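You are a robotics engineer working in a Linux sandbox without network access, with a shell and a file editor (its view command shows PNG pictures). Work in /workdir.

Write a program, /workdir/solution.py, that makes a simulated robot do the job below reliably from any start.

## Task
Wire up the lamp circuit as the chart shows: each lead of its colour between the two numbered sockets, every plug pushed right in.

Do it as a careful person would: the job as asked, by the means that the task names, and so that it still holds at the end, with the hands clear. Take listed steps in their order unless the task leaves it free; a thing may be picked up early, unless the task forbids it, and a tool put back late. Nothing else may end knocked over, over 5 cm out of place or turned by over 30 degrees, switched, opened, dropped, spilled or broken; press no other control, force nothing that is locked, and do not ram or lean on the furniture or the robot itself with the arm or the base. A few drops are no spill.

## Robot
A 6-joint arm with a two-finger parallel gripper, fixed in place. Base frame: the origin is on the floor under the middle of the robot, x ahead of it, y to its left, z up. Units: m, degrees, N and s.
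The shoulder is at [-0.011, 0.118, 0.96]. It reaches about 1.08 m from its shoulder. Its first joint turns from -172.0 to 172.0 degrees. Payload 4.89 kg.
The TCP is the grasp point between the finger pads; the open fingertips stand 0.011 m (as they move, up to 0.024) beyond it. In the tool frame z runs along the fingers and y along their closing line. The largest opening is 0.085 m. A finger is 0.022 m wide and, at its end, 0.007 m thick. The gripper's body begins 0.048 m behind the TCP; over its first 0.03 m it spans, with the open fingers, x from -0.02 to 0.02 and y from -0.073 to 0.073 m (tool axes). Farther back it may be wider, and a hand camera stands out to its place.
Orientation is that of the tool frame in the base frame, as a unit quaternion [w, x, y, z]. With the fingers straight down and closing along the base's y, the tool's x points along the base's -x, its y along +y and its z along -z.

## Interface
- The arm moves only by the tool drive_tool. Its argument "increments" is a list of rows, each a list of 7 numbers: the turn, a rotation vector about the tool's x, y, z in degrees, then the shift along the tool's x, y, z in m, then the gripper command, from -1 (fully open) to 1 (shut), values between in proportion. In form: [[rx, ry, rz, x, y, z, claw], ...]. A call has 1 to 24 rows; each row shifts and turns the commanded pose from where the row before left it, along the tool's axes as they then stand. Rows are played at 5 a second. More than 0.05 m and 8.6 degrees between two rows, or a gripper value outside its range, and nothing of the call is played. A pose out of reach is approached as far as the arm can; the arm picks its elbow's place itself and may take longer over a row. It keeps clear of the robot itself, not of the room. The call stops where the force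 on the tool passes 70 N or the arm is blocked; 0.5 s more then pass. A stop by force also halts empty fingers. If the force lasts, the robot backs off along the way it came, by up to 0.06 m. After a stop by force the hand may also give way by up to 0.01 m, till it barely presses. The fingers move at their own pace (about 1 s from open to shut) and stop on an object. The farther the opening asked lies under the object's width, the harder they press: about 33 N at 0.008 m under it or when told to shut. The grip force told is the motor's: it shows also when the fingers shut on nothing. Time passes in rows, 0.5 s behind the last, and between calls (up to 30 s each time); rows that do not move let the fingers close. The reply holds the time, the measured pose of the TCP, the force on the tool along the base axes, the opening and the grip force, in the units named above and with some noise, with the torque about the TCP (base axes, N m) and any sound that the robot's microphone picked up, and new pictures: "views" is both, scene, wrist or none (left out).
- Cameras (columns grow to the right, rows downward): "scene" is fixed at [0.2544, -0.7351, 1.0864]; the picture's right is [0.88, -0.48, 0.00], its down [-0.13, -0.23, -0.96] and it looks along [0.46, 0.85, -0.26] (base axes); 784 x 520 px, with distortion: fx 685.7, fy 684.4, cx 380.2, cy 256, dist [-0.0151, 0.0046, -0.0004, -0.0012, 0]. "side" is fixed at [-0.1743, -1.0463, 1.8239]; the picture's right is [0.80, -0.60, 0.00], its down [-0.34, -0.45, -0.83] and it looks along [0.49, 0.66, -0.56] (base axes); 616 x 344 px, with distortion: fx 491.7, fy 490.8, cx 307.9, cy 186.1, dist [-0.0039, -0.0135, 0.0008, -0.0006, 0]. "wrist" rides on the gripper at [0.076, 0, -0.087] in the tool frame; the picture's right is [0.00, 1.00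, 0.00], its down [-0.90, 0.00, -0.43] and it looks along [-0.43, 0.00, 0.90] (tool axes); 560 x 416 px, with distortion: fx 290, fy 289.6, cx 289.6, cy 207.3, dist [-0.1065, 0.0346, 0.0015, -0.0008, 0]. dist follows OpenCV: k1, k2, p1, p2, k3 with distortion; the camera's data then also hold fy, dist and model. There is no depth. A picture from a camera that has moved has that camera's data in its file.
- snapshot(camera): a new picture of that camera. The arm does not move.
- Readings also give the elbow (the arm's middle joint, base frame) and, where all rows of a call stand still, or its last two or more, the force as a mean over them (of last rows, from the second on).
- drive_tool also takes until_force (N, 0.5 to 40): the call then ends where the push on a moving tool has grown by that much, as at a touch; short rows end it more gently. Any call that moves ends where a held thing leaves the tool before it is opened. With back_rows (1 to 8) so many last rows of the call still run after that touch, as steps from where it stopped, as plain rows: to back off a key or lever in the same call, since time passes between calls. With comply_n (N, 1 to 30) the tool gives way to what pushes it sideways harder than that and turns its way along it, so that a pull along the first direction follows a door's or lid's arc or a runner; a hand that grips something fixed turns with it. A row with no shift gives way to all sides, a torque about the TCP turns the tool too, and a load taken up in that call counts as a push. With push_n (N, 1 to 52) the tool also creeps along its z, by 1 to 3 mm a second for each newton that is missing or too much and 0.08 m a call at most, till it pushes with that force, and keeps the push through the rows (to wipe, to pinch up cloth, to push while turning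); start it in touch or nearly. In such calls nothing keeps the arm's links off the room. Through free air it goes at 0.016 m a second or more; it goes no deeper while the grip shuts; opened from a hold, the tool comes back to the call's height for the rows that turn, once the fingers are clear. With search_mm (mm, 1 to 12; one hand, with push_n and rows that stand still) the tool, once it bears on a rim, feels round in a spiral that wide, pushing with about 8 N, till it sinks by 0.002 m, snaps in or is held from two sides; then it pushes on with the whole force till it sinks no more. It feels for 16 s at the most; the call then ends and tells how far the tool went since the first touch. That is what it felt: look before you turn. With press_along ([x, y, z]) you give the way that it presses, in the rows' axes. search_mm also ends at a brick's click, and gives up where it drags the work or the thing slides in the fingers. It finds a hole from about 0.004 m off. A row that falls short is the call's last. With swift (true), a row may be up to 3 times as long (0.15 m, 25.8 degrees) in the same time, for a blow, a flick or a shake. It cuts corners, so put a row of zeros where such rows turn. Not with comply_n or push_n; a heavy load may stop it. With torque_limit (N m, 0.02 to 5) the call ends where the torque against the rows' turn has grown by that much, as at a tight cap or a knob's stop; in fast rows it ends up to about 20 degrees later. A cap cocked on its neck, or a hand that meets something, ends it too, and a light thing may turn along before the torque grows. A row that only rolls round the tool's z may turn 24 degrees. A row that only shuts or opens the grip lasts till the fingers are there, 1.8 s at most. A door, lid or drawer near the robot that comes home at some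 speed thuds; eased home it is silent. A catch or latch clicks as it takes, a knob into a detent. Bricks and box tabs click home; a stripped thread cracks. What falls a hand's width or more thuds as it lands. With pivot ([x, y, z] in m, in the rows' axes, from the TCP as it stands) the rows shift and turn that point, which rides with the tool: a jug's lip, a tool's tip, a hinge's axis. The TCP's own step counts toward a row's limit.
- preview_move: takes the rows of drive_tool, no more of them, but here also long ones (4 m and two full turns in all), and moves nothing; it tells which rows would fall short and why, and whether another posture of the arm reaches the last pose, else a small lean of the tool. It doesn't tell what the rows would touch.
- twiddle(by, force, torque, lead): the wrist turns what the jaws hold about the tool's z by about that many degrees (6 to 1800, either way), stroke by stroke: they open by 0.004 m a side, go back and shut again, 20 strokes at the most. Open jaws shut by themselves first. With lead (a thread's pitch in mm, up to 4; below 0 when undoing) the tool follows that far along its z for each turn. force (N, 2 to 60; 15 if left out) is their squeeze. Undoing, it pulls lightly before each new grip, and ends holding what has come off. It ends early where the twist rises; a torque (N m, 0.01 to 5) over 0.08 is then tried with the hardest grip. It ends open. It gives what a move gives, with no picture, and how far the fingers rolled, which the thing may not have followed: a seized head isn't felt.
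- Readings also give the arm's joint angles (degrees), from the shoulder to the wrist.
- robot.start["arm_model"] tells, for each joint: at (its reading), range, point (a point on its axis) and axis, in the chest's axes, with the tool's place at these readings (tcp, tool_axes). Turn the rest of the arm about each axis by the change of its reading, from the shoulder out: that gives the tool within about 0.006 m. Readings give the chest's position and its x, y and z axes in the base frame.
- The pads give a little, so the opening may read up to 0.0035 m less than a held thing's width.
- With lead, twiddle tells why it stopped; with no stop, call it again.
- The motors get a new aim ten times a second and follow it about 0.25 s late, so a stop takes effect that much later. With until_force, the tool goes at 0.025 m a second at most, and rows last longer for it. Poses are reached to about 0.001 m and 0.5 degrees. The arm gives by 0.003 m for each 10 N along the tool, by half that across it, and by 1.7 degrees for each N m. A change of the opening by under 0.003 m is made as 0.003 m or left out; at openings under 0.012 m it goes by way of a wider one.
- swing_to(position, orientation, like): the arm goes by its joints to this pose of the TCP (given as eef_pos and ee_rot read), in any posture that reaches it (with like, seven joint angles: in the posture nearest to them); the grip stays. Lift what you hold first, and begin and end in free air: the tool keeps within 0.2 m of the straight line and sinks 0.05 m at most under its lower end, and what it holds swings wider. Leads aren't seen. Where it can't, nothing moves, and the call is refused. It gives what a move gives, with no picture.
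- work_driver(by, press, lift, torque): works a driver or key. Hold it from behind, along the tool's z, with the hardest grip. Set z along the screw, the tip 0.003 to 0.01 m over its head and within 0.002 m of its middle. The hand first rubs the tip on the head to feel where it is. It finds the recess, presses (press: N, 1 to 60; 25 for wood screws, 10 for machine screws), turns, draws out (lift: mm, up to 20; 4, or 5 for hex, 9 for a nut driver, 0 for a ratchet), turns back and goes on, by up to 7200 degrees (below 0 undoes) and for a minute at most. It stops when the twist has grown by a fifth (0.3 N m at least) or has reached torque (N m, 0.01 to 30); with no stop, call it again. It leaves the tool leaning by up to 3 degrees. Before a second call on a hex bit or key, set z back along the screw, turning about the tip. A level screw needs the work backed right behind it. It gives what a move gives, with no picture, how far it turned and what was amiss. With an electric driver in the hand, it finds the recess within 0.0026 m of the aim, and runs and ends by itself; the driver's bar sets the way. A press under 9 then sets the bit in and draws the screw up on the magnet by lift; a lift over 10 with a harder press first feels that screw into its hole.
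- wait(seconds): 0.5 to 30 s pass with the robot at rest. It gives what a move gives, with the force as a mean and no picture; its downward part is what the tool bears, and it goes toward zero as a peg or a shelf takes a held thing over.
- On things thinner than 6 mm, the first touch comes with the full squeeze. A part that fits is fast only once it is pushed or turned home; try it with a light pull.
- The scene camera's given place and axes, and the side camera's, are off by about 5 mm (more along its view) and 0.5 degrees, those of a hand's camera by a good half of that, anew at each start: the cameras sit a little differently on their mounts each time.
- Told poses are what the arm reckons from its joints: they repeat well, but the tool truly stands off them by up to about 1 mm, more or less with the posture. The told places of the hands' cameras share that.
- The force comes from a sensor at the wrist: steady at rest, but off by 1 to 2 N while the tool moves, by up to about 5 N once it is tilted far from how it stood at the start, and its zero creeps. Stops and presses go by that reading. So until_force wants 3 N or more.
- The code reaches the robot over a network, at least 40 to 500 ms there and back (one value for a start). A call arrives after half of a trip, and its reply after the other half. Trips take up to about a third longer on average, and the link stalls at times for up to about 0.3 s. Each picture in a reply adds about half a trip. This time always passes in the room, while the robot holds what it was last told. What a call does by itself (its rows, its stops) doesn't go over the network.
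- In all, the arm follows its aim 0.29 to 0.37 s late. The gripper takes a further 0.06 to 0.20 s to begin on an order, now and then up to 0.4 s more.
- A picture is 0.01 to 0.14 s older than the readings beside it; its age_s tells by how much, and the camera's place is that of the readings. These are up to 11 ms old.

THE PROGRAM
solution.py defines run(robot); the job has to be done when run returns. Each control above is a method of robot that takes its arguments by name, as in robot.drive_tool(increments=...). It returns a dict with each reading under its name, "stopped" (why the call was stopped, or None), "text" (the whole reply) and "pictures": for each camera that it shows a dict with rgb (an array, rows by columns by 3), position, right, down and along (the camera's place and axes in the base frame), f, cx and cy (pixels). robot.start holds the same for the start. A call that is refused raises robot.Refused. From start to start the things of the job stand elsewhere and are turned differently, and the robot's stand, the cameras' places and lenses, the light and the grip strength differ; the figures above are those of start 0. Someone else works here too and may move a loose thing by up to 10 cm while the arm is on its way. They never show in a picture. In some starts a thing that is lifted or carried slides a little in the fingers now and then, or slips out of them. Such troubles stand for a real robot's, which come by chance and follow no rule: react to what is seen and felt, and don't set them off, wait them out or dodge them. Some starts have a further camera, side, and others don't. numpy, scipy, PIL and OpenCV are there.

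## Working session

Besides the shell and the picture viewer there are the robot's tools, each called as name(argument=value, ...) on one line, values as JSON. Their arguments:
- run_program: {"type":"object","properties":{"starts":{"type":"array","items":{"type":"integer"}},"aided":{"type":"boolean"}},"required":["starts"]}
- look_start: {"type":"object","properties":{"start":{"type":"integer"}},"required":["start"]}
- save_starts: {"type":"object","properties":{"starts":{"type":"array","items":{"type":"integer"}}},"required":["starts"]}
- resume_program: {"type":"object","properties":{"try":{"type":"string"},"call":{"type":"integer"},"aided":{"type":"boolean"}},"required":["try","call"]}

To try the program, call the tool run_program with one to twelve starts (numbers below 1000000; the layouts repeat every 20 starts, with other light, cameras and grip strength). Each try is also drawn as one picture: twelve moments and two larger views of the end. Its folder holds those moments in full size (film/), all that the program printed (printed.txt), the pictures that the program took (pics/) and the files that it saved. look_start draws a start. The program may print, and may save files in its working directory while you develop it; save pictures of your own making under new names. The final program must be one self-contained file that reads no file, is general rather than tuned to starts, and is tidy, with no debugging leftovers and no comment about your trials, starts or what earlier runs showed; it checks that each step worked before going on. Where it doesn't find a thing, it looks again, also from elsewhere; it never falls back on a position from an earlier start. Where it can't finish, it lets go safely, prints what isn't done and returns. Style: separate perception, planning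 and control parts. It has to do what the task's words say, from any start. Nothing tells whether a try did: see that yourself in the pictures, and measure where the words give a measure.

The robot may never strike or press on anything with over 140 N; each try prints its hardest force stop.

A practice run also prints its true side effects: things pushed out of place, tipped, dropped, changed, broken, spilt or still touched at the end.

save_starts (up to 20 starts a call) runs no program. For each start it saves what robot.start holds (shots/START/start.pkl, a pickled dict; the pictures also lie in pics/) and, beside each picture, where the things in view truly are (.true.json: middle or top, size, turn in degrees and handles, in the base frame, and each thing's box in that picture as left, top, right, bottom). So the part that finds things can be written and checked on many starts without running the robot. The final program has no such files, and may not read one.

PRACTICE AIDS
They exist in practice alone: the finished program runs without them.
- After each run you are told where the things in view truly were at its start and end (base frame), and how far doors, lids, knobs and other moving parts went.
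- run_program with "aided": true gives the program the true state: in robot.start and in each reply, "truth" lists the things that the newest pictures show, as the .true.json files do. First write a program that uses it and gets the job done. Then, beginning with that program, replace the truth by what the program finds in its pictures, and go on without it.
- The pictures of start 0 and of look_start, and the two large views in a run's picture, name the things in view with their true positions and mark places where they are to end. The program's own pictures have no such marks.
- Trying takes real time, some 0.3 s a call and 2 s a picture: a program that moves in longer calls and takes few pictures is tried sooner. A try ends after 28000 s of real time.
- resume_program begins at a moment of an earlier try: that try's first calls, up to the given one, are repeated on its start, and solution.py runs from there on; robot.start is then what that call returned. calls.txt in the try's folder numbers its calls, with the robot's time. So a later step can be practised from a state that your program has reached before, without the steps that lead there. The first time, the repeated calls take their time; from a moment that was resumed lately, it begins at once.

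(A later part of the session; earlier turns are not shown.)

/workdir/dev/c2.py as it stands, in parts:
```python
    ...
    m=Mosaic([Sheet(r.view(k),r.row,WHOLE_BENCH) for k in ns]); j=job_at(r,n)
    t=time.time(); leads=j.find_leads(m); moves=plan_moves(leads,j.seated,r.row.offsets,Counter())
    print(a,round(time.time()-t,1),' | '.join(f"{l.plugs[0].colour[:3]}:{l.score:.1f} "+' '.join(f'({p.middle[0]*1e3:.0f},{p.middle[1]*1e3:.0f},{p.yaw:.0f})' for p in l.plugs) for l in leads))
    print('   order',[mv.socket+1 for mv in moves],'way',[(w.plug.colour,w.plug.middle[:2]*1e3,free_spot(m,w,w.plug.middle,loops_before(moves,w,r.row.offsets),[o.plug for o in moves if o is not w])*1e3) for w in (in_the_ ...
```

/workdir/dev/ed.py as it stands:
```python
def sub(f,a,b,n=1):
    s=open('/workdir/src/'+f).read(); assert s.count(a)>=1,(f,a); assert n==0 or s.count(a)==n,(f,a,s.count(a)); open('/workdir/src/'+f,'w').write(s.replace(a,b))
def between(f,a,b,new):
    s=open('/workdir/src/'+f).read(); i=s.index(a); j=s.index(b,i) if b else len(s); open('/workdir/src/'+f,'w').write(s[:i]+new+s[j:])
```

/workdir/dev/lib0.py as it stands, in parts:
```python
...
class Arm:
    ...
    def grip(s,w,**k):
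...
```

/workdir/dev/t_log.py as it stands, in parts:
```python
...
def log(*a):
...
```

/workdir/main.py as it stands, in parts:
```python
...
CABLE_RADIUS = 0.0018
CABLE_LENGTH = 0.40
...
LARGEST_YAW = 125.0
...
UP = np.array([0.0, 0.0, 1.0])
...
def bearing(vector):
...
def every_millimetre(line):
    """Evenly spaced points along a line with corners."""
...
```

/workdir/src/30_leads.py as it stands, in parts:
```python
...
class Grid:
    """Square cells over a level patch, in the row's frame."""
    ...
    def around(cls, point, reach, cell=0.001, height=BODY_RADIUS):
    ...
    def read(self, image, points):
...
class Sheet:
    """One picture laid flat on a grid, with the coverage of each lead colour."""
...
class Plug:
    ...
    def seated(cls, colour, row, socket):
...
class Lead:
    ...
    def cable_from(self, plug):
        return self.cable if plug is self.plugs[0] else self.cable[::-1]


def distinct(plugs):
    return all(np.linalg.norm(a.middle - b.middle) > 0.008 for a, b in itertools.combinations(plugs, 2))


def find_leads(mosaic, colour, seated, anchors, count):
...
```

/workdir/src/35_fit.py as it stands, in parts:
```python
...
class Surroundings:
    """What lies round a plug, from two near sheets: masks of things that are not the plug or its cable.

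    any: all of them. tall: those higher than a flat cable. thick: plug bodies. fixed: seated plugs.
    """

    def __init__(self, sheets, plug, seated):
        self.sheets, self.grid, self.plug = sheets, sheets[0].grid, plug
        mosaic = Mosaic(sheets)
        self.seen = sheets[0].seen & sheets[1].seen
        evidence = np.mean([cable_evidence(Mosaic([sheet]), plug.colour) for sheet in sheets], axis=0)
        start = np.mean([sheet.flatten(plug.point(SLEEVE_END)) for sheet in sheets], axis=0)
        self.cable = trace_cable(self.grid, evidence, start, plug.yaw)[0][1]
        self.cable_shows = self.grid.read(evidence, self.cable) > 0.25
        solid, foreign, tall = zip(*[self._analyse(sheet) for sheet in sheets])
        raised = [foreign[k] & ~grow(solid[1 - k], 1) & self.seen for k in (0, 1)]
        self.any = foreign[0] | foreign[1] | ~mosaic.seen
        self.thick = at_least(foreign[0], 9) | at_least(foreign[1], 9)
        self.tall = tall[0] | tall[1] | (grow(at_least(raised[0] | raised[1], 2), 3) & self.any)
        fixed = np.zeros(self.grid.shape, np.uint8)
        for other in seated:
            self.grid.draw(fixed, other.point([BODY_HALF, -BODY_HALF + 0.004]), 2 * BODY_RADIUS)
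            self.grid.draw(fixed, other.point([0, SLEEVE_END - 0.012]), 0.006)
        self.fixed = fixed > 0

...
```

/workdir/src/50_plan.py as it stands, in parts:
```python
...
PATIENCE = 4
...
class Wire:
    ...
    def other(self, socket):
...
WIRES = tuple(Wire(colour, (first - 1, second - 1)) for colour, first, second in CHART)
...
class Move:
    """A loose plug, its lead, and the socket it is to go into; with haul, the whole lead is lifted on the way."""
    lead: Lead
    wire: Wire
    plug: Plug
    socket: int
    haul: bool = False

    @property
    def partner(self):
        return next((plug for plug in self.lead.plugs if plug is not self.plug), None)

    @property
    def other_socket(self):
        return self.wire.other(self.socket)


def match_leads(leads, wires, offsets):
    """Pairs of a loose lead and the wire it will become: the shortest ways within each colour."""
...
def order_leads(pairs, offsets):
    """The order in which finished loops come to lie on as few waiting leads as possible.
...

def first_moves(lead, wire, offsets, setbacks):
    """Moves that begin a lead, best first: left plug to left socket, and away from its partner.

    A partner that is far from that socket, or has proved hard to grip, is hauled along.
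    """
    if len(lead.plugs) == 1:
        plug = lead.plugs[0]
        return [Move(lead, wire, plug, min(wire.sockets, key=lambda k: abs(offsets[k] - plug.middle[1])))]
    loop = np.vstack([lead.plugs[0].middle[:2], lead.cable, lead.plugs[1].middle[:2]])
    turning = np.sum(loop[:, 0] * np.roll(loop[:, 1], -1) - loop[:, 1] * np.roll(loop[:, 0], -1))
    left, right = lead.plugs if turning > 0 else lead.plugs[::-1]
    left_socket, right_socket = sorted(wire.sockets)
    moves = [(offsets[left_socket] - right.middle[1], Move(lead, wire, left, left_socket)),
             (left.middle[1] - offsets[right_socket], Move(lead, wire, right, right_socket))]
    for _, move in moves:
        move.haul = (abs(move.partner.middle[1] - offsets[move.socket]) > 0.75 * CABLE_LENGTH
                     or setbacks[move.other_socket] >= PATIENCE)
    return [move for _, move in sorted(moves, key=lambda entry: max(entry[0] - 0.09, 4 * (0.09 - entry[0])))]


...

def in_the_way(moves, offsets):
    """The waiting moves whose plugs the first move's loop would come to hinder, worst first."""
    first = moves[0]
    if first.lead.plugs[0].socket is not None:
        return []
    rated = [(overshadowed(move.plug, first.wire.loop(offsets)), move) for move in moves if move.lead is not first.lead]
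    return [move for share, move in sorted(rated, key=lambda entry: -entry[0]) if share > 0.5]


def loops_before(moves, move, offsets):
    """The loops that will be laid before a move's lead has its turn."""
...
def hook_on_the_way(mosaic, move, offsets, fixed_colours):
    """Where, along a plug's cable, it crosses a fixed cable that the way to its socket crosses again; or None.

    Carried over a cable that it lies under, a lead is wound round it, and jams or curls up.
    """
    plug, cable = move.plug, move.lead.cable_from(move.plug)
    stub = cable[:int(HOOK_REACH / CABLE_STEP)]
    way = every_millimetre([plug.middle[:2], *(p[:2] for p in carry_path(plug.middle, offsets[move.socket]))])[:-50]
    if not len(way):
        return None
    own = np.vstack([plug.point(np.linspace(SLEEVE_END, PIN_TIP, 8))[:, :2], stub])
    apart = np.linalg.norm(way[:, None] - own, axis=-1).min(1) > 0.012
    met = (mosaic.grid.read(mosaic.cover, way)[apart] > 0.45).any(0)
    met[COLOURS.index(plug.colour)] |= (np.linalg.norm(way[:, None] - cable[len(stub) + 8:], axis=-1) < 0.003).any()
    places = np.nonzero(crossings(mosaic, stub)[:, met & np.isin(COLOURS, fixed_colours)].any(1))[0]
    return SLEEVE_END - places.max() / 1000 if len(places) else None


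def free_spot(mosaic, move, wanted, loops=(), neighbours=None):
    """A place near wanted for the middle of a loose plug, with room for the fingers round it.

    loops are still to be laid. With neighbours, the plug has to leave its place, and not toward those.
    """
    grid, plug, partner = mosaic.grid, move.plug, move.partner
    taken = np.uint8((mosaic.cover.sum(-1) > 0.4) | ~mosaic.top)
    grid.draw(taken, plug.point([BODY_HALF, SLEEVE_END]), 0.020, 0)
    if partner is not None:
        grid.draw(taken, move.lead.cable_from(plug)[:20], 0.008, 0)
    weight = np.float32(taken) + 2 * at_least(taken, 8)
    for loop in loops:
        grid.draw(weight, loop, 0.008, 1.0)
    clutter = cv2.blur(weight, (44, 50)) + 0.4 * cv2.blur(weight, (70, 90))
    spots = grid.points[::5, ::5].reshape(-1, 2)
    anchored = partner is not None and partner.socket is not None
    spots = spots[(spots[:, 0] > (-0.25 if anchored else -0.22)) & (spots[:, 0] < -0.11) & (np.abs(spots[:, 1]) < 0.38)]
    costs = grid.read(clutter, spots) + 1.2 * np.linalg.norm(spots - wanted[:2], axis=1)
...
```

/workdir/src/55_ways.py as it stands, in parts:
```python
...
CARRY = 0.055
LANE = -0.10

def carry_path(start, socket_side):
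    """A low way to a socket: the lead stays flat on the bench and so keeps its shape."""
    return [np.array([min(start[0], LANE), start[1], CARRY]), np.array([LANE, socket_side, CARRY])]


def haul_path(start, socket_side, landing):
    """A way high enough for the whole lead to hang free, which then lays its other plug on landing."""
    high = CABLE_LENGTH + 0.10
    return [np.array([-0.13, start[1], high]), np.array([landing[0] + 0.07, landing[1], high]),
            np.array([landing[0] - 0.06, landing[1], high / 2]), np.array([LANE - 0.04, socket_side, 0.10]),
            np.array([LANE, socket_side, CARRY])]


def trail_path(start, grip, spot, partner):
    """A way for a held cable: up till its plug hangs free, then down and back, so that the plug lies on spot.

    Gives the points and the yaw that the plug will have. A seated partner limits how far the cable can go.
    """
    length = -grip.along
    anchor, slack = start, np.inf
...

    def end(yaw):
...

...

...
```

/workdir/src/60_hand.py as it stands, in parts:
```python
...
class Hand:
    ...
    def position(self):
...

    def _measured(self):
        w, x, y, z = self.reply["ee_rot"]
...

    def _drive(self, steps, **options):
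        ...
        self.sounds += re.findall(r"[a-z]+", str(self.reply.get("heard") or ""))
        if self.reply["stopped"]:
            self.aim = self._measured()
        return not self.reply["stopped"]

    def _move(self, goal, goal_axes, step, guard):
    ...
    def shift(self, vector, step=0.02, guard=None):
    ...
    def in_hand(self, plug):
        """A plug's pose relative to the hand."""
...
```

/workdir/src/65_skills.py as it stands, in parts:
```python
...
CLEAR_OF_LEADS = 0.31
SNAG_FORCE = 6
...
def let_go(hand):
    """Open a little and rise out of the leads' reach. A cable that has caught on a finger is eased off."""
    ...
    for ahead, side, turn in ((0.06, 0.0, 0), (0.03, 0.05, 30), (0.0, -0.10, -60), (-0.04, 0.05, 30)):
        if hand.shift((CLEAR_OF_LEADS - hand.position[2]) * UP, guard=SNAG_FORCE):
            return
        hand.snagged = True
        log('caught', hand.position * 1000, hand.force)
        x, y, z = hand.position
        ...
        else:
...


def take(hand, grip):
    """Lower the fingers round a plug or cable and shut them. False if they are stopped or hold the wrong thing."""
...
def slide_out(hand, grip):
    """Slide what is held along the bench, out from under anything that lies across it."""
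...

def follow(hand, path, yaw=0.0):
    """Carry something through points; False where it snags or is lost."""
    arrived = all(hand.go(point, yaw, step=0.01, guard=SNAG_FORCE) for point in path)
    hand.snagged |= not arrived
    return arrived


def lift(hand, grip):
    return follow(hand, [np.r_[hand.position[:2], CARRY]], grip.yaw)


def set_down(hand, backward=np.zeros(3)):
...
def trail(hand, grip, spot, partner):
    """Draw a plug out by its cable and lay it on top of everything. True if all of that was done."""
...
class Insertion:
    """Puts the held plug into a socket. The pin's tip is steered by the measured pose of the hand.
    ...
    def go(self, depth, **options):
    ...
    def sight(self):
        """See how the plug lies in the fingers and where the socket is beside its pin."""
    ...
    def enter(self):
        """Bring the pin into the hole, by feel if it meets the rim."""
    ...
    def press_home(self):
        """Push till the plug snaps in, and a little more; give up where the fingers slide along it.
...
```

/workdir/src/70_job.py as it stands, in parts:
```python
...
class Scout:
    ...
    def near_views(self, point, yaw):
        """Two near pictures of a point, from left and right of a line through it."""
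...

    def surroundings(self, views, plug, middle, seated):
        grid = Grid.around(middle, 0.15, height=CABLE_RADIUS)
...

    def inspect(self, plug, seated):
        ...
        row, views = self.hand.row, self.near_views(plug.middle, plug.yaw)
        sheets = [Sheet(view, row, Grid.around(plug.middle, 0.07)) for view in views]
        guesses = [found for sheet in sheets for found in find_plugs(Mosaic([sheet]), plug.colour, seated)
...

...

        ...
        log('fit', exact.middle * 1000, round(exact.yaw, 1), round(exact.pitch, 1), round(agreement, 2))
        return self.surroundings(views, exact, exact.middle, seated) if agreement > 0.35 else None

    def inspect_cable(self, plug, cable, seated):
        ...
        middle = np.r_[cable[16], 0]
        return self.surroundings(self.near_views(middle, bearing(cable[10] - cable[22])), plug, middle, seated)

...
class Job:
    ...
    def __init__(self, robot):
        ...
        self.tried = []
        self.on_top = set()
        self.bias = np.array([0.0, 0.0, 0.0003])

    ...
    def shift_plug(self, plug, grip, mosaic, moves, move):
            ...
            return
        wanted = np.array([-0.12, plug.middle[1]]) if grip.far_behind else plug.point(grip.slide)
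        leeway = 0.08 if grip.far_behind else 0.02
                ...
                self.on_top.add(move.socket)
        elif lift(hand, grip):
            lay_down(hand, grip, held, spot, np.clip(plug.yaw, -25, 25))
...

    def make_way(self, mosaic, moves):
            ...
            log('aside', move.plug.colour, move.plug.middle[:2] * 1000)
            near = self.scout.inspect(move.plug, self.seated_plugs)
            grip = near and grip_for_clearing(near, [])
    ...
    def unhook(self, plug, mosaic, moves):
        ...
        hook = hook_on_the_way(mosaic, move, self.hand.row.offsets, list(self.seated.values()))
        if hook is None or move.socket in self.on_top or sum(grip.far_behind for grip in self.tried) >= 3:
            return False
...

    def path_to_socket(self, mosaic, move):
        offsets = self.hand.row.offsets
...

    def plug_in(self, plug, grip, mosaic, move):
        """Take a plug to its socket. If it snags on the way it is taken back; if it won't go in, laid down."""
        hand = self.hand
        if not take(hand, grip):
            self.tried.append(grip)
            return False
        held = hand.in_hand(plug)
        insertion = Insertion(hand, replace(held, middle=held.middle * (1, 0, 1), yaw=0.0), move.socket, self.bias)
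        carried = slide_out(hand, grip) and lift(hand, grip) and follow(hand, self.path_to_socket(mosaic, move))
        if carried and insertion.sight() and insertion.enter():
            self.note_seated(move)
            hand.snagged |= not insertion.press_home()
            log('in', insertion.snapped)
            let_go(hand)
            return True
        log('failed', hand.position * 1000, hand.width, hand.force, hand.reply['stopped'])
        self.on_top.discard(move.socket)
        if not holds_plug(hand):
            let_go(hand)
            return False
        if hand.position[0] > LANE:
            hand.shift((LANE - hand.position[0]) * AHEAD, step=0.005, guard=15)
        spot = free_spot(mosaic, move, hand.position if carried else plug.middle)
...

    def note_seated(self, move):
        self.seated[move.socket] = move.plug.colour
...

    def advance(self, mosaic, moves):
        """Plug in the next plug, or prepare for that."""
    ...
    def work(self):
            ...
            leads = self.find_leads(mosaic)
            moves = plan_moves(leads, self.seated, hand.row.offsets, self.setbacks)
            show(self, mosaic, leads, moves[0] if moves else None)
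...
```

View /workdir/v/b.png

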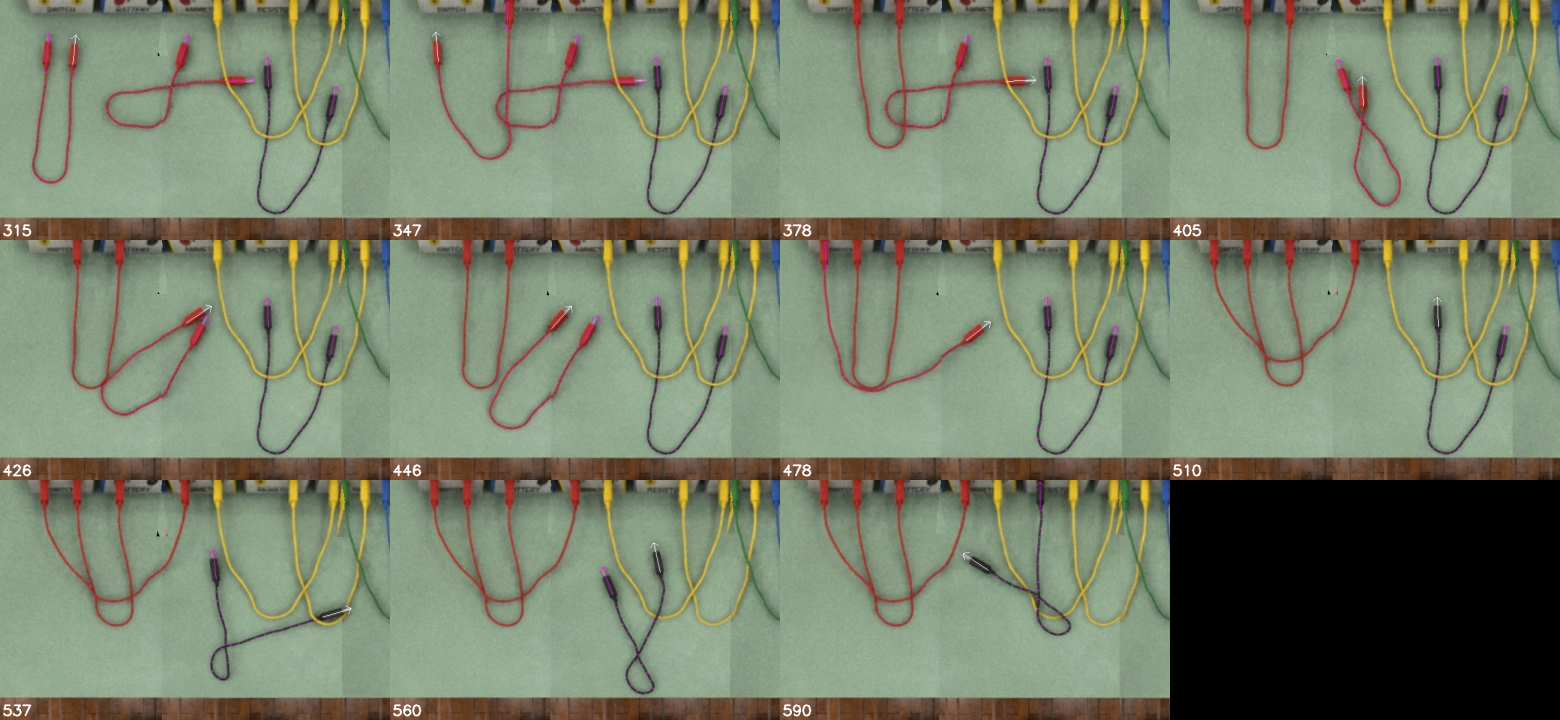

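View /workdir/v/a.png

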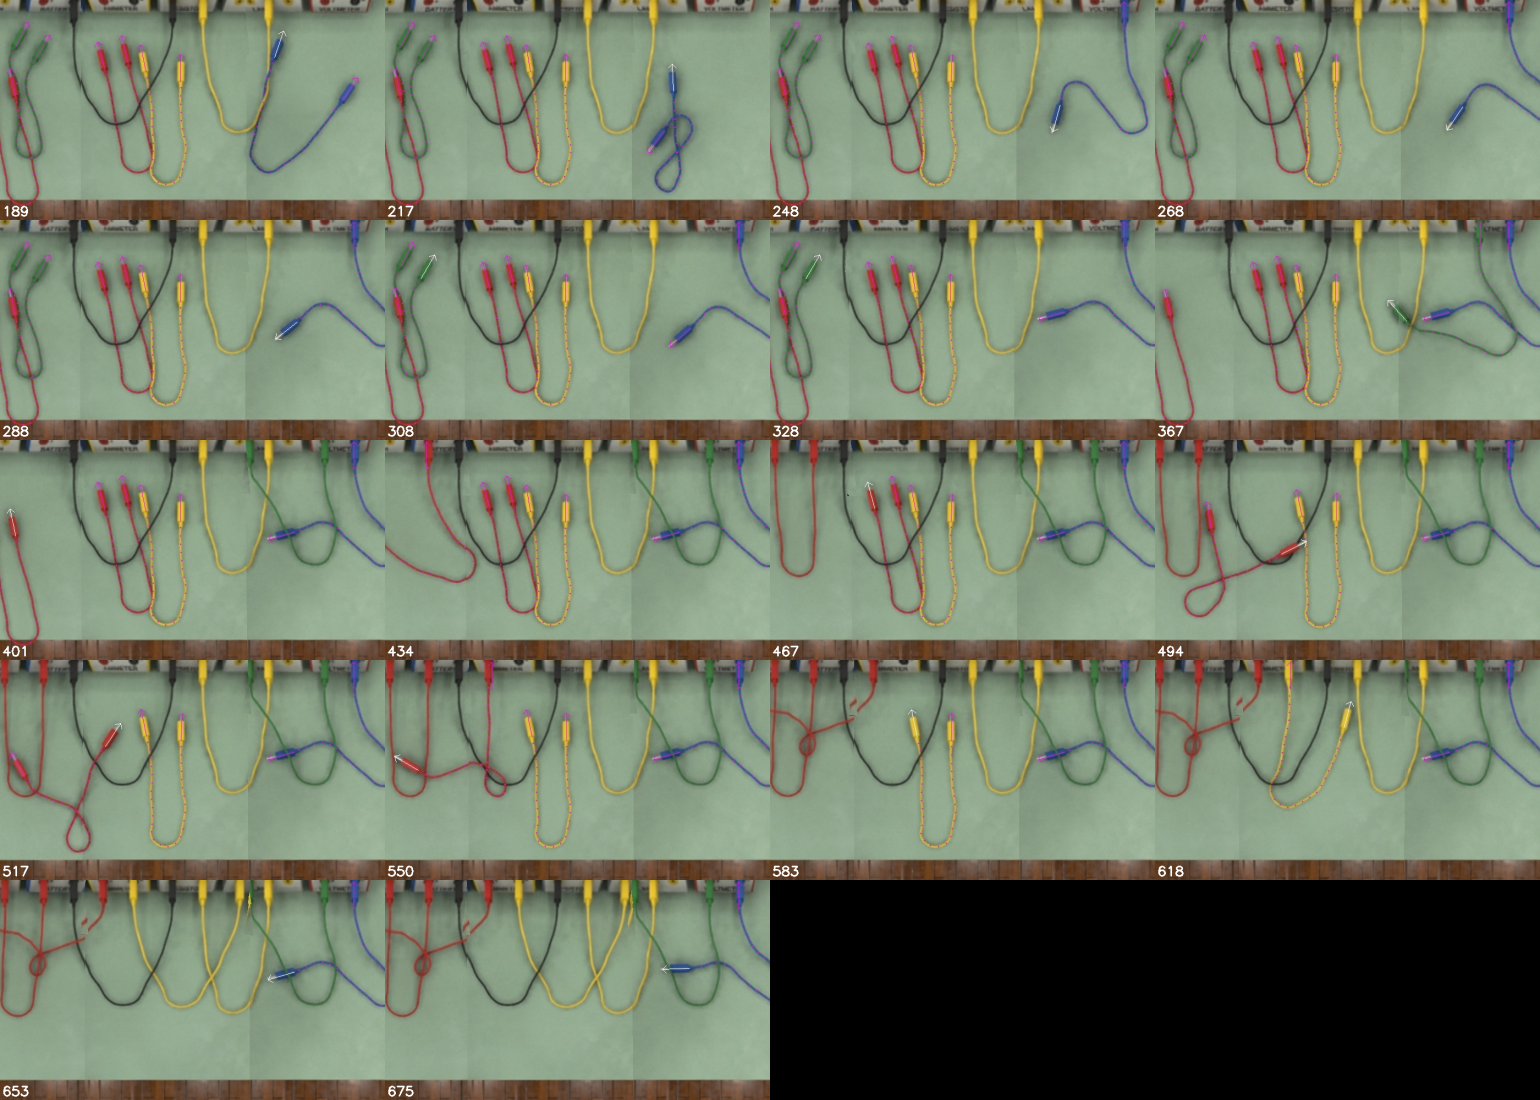

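```bash
cd /workdir/dev; python3 - <<'E'
from ed import *
# perception
sub('35_fit.py','''    any: all of them. tall: those higher than a flat cable. thick: plug bodies. fixed: seated plugs.
    """

    def __init__(self, sheets, plug, seated):''','''    any: all of them. tall: those higher than a flat cable. thick: plug bodies. fixed: seated plugs.
    The plug's cable is trusted only as far as it follows guide, its course as seen from afar.
    """

    def __init__(self, sheets, plug, guide, seated):''')
sub('35_fit.py','''        self.cable_shows = self.grid.read(evidence, self.cable) > 0.25
''','''        on_course = np.linalg.norm(self.cable - guide[:len(self.cable)], axis=1) < 0.016
        self.cable_shows = (self.grid.read(evidence, self.cable) > 0.25) & np.logical_and.accumulate(on_course)
''')
sub('30_leads.py','''        return self.cable if plug is self.plugs[0] else self.cable[::-1]
''','''        return self.cable if plug is self.plugs[0] else self.cable[::-1]

    @property
    def crosses_itself(self):
        points = every_millimetre(self.cable)
        return bool(np.triu(np.linalg.norm(points[:, None] - points, axis=-1) < 0.0015, 50).any())
''')
# planning
sub('50_plan.py','''    @property
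    def other_socket(self):''','''    @property
    def cable(self):
        return self.lead.cable_from(self.plug)

    @property
    def other_socket(self):''')
between('50_plan.py','def first_moves','def in_the_way','''def first_moves(lead, wire, offsets, setbacks, drawn_to):
    """Moves that begin a lead, best first: left plug to left socket, and away from its partner.

    The lead is hauled if it is twisted, or its partner is far off or has proved hard to grip.
    It is hauled as well, and by that plug, after a plug was drawn out from under a loop to drawn_to.
    """
    if len(lead.plugs) == 1:
        plug = lead.plugs[0]
        return [Move(lead, wire, plug, min(wire.sockets, key=lambda k: abs(offsets[k] - plug.middle[1])))]
    loop = np.vstack([lead.plugs[0].middle[:2], lead.cable, lead.plugs[1].middle[:2]])
    turning = np.sum(loop[:, 0] * np.roll(loop[:, 1], -1) - loop[:, 1] * np.roll(loop[:, 0], -1))
    left, right = lead.plugs if turning > 0 else lead.plugs[::-1]
    left_socket, right_socket = sorted(wire.sockets)
    moves = [Move(lead, wire, left, left_socket), Move(lead, wire, right, right_socket)]
    for move in moves:
        move.haul = (drawn_to is not None or lead.crosses_itself or setbacks[move.other_socket] >= PATIENCE
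                     or abs(move.partner.middle[1] - offsets[move.socket]) > 0.75 * CABLE_LENGTH)

    def cost(move):
        if drawn_to is not None:
            return np.linalg.norm(move.plug.middle[:2] - drawn_to)
        spread = (offsets[move.socket] - move.partner.middle[1]) * (1 if move.plug is left else -1)
        return max(spread - 0.09, 4 * (0.09 - spread))

    return sorted(moves, key=cost)


def plan_moves(leads, seated, offsets, setbacks, on_top):
    """All possible moves, the next one first: half-done leads, then new ones; after setbacks a move waits.

    on_top tells, by wire, where a plug was just laid on top of everything.
    """
    moves = []
    for lead in leads:
        anchor = lead.plugs[0].socket
        if anchor is not None and len(lead.plugs) == 2:
            wire = next(wire for wire in WIRES if anchor in wire.sockets)
            moves.append(Move(lead, wire, lead.plugs[1], wire.other(anchor)))
    loose = [lead for lead in leads if lead.plugs[0].socket is None]
    untouched = [wire for wire in WIRES if not any(k in seated for k in wire.sockets)]
    for lead, wire in order_leads(match_leads(loose, untouched, offsets), offsets):
        moves += first_moves(lead, wire, offsets, setbacks, on_top.get(wire))
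    return sorted(moves, key=lambda move: (setbacks[move.socket] // PATIENCE, move.wire not in on_top))


''')
sub('50_plan.py','''    plug, cable = move.plug, move.lead.cable_from(move.plug)
''','''    plug, cable = move.plug, move.cable
''')
sub('50_plan.py','move.lead.cable_from(plug)[:20]','move.cable[:20]')
sub('50_plan.py','''    met = (mosaic.grid.read(mosaic.cover, way)[apart] > 0.45).any(0)
''','''    met = (mosaic.grid.read(mosaic.cover, way)[apart] > 0.45).any(0) | move.haul
''')
sub('55_ways.py','high = CABLE_LENGTH + 0.10','high = CABLE_LENGTH + 0.12')
# control
sub('60_hand.py','''    def _measured(self):''','''    @property
    def stopped(self):
        return bool(self.reply["stopped"])

    def _measured(self):''')
sub('60_hand.py','''        if self.reply["stopped"]:
            self.aim = self._measured()
        return not self.reply["stopped"]
''','''        if self.stopped:
            self.aim = self._measured()
        return not self.stopped
''')
sub('65_skills.py','''        if hand.shift((CLEAR_OF_LEADS - hand.position[2]) * UP, guard=SNAG_FORCE):
            return
''','''        hand.shift((CLEAR_OF_LEADS - hand.position[2]) * UP, guard=SNAG_FORCE)
        if not hand.stopped:
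            return
''')
between('65_skills.py','def follow','def lift','''def follow(hand, path, yaw=0.0):
    """Carry something through points; False where it snags or is lost. High up the hand leans, for more reach."""
    for point in path:
        hand.go(point, yaw, np.interp(point[2], (0.3, 0.5), (0, 30)), step=0.01, guard=SNAG_FORCE)
        if hand.stopped:
            hand.snagged = True
            return False
    return True


''')
# job
between('70_job.py','    def surroundings(self','        sheets = [Sheet(view, row, Grid.around(plug.middle, 0.07))','''    def surroundings(self, views, middle, plug, guide, seated):
        grid = Grid.around(middle, 0.15, height=CABLE_RADIUS)
        return Surroundings([Sheet(view, self.hand.row, grid) for view in views], plug, guide, seated)

    def inspect(self, plug, cable, seated):
        """The plug's exact pose and what lies round it, or None if it is no longer there."""
        row, views = self.hand.row, self.near_views(plug.middle, plug.yaw)
''')
sub('70_job.py','self.surroundings(views, exact, exact.middle, seated)','self.surroundings(views, exact.middle, exact, cable, seated)')
sub('70_job.py','''        return self.surroundings(self.near_views(middle, bearing(cable[10] - cable[22])), plug, middle, seated)''',
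'''        return self.surroundings(self.near_views(middle, bearing(cable[10] - cable[22])), middle, plug, cable, seated)''')
sub('70_job.py','self.scout.inspect(move.plug, self.seated_plugs)','self.scout.inspect(move.plug, move.cable, self.seated_plugs)',2)
sub('70_job.py','move.lead.cable_from(move.plug)','move.cable')
sub('70_job.py','self.on_top = set()\n        self.bias','self.on_top = {}\n        self.bias')
between('70_job.py','        wanted = np.array([-0.12, plug.middle[1]]) if grip.far_behind','        elif lift(hand, grip):','''        far = grip.far_behind or abs(plug.yaw) > LARGEST_YAW
        wanted = np.array([-0.12, plug.middle[1]]) if far else plug.point(grip.slide)
        leeway = 0.08 if far else 0.02
        wanted[1] += np.clip(offsets[move.socket] - wanted[1], -leeway, leeway)
        neighbours = [other.plug for other in moves if other.plug is not move.plug and not grip.far_behind]
        spot = free_spot(mosaic, move, wanted, loops_before(moves, move, offsets), neighbours)
        log('spot', spot * 1000)
        if grip.far_behind:
            if trail(hand, grip, spot, move.partner):
                self.on_top = {move.wire: spot}
''')
sub('70_job.py','move.socket in self.on_top or sum','move.wire in self.on_top or sum')
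between('70_job.py','    def path_to_socket','        log(\'failed\'','''    def plug_in(self, plug, grip, mosaic, move):
        """Take a plug to its socket. If it snags on the way it is taken back; if it won't go in, laid down."""
        hand, offsets = self.hand, self.hand.row.offsets
        if not take(hand, grip):
            self.tried.append(grip)
            return False
        held = hand.in_hand(plug)
        insertion = Insertion(hand, replace(held, middle=held.middle * (1, 0, 1), yaw=0.0), move.socket, self.bias)
        landing = free_spot(mosaic, move, np.array([-0.13, offsets[move.other_socket]])) if move.haul else None
        move.haul and log('haul', landing * 1000)
        carried = (slide_out(hand, grip) and lift(hand, grip)
                   and follow(hand, path_to_socket(hand.position, offsets[move.socket], landing)))
        if carried and insertion.sight() and insertion.enter():
            self.seated[move.socket] = plug.colour
            self.tried, self.on_top = [], {move.wire: landing} if move.haul else {}
            if move.haul:
                self.setbacks[move.other_socket] = 0
            hand.snagged |= not insertion.press_home()
            log('in', insertion.snapped)
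            let_go(hand)
            return True
''')
sub('70_job.py','self.on_top.discard(move.socket)','self.on_top = {}')
between('70_job.py','    def note_seated','    def advance','')
sub('70_job.py','hand.row.offsets, self.setbacks)','hand.row.offsets, self.setbacks, self.on_top)')
between('55_ways.py','def carry_path','def trail_path','''def path_to_socket(start, socket_side, landing=None):
    """A low way to a socket, on which the lead stays flat on the bench and so keeps its shape.

    With landing, a haul: high enough for the whole lead to hang free, and then laying its other plug there.
    """
    end = np.array([LANE, socket_side, CARRY])
    if landing is None:
        return [np.array([min(start[0], LANE), start[1], CARRY]), end]
    high = CABLE_LENGTH + 0.12
    return [np.array([-0.13, start[1], high]), np.array([landing[0] + 0.07, landing[1], high]),
            np.array([landing[0] - 0.06, landing[1], high / 2]), np.array([LANE - 0.04, socket_side, 0.10]), end]


''')
between('50_plan.py','    way = every_millimetre(','    if not len(way)','''    way = every_millimetre(np.array([plug.middle, *path_to_socket(plug.middle, offsets[move.socket])])[:, :2])[:-50]
''')
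E
sed -i 's/plan_moves(leads,j.seated,r.row.offsets,Counter())/plan_moves(leads,j.seated,r.row.offsets,Counter(),{})/; s/\[mv.socket+1 for mv in moves\]/[str(mv.socket+1)+"H"*mv.haul for mv in moves]/' c2.py
cd ..; dev/build.sh dev/t_log.py; cd dev; python3 c2.py 017_start76:543 017_start79:378 017_start79:405 017_start77:419 017_start64:494 017_start64:217 017_start70:18 016_start56:18; sed -n '/def hook_on_the_way/,/^def free_spot/p' ../src/50_plan.py
```

```text
017_start76:543 1.0 yel:1.7 (-258,-142,60) (-205,-199,6)
   order ['8H', '11H'] way []
017_start79:378 1.4 red:2.1 (-115,26,-88) (-71,116,-19) | bla:2.2 (-109,-27,2) (-156,-134,-13)
def hook_on_the_way(mosaic, move, offsets, fixed_colours):
    """Where, along a plug's cable, it crosses a fixed cable that the way to its socket crosses again; or None.

    Carried over a cable that it lies under, a lead is wound round it, and jams or curls up.
    """
    plug, cable = move.plug, move.cable
    stub = cable[:int(HOOK_REACH / CABLE_STEP)]
    way = every_millimetre(np.array([plug.middle, *path_to_socket(plug.middle, offsets[move.socket])])[:, :2])[:-50]
    if not len(way):
        return None
    own = np.vstack([plug.point(np.linspace(SLEEVE_END, PIN_TIP, 8))[:, :2], stub])
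    apart = np.linalg.norm(way[:, None] - own, axis=-1).min(1) > 0.012
    met = (mosaic.grid.read(mosaic.cover, way)[apart] > 0.45).any(0) | move.haul
    met[COLOURS.index(plug.colour)] |= (np.linalg.norm(way[:, None] - cable[len(stub) + 8:], axis=-1) < 0.003).any()
    places = np.nonzero(crossings(mosaic, stub)[:, met & np.isin(COLOURS, fixed_colours)].any(1))[0]
    return SLEEVE_END - places.max() / 1000 if len(places) else None


def free_spot(mosaic, move, wanted, loops=(), neighbours=None):Traceback (most recent call last):
  File "/workdir/dev/c2.py", line 15, in <module>
    print('   order',[str(mv.socket+1)+"H"*mv.haul for mv in moves],'way',[(w.plug.colour,w.plug.middle[:2]*1e3,free_spot(m,w,w.plug.middle,loops_before(moves,w,r.row.offsets),[o.plug for o in moves if o is not w])*1e3) for w in (in_the_way(moves,r.row.offsets) if moves else [])])
                                       ~~~^~~~~~~~
TypeError: can't multiply sequence by non-int of type 'numpy.bool'
```

```bash
cd /workdir/dev; sed -i 's/"H"\*mv.haul/"H"*bool(mv.haul)+"x"*mv.lead.crosses_itself/' c2.py; python3 c2.py 017_start79:378 017_start79:405 017_start77:419 017_start64:494 017_start64:217 017_start70:18 016_start56:18 017_start72:18 017_start74:18 017_start75:18 016_start42:18 016_start44:18 016_start51:18 016_start53:18 016_start58:18 | grep order | cut -c1-120
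```

```text
   order ['1Hx', '5Hx', '4H', '7'] way []
   order ['1Hx', '5Hx', '4H', '7'] way []
   order ['5Hx', '1Hx', '6', '9'] way []
   order ['12', '5Hx', '1Hx', '6', '9'] way []
   order ['14Hx', '12Hx', '13H', '10H', '3', '2', '1', '5', '6', '9'] way []
   order ['13H', '10H', '3Hx', '2Hx', '1', '5', '4', '7', '9', '6', '8', '11', '12', '14'] way [('yellow', array([-122.,
   order ['14', '12', '13H', '10H', '3', '2', '1', '5', '4H', '7', '8Hx', '11Hx', '6', '9'] way []
   order ['13H', '10H', '3', '2', '5', '1', '4H', '7', '9', '6', '8', '11', '12', '14'] way [('yellow', array([ -81., -1
   order ['13H', '10H', '3', '2', '1', '5', '4H', '7', '6', '9', '8', '11', '12', '14'] way []
   order ['13H', '10H', '3', '2', '1', '5', '4H', '7', '9', '6', '8', '11', '12', '14'] way []
   order ['9', '6', '12', '14', '13H', '10H', '3', '2', '1', '5', '4', '7', '8', '11'] way []
   order ['4H', '7', '8', '11', '12', '14', '13H', '10H', '3', '2', '1', '5', '6', '9'] way [('yellow', array([-50.,   1
   order ['13H', '10H', '3', '2', '1', '5', '4', '7', '6', '9', '8', '11', '12', '14'] way []
   order ['4', '7', '8', '11', '12', '14', '13H', '10H', '3', '2', '1', '5', '6', '9'] way [('yellow', array([-129.,    
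   order ['13H', '10H', '3', '2', '1', '5', '4', '7', '6', '9', '8', '11', '12', '14'] way [('yellow', array([-123., -24
```

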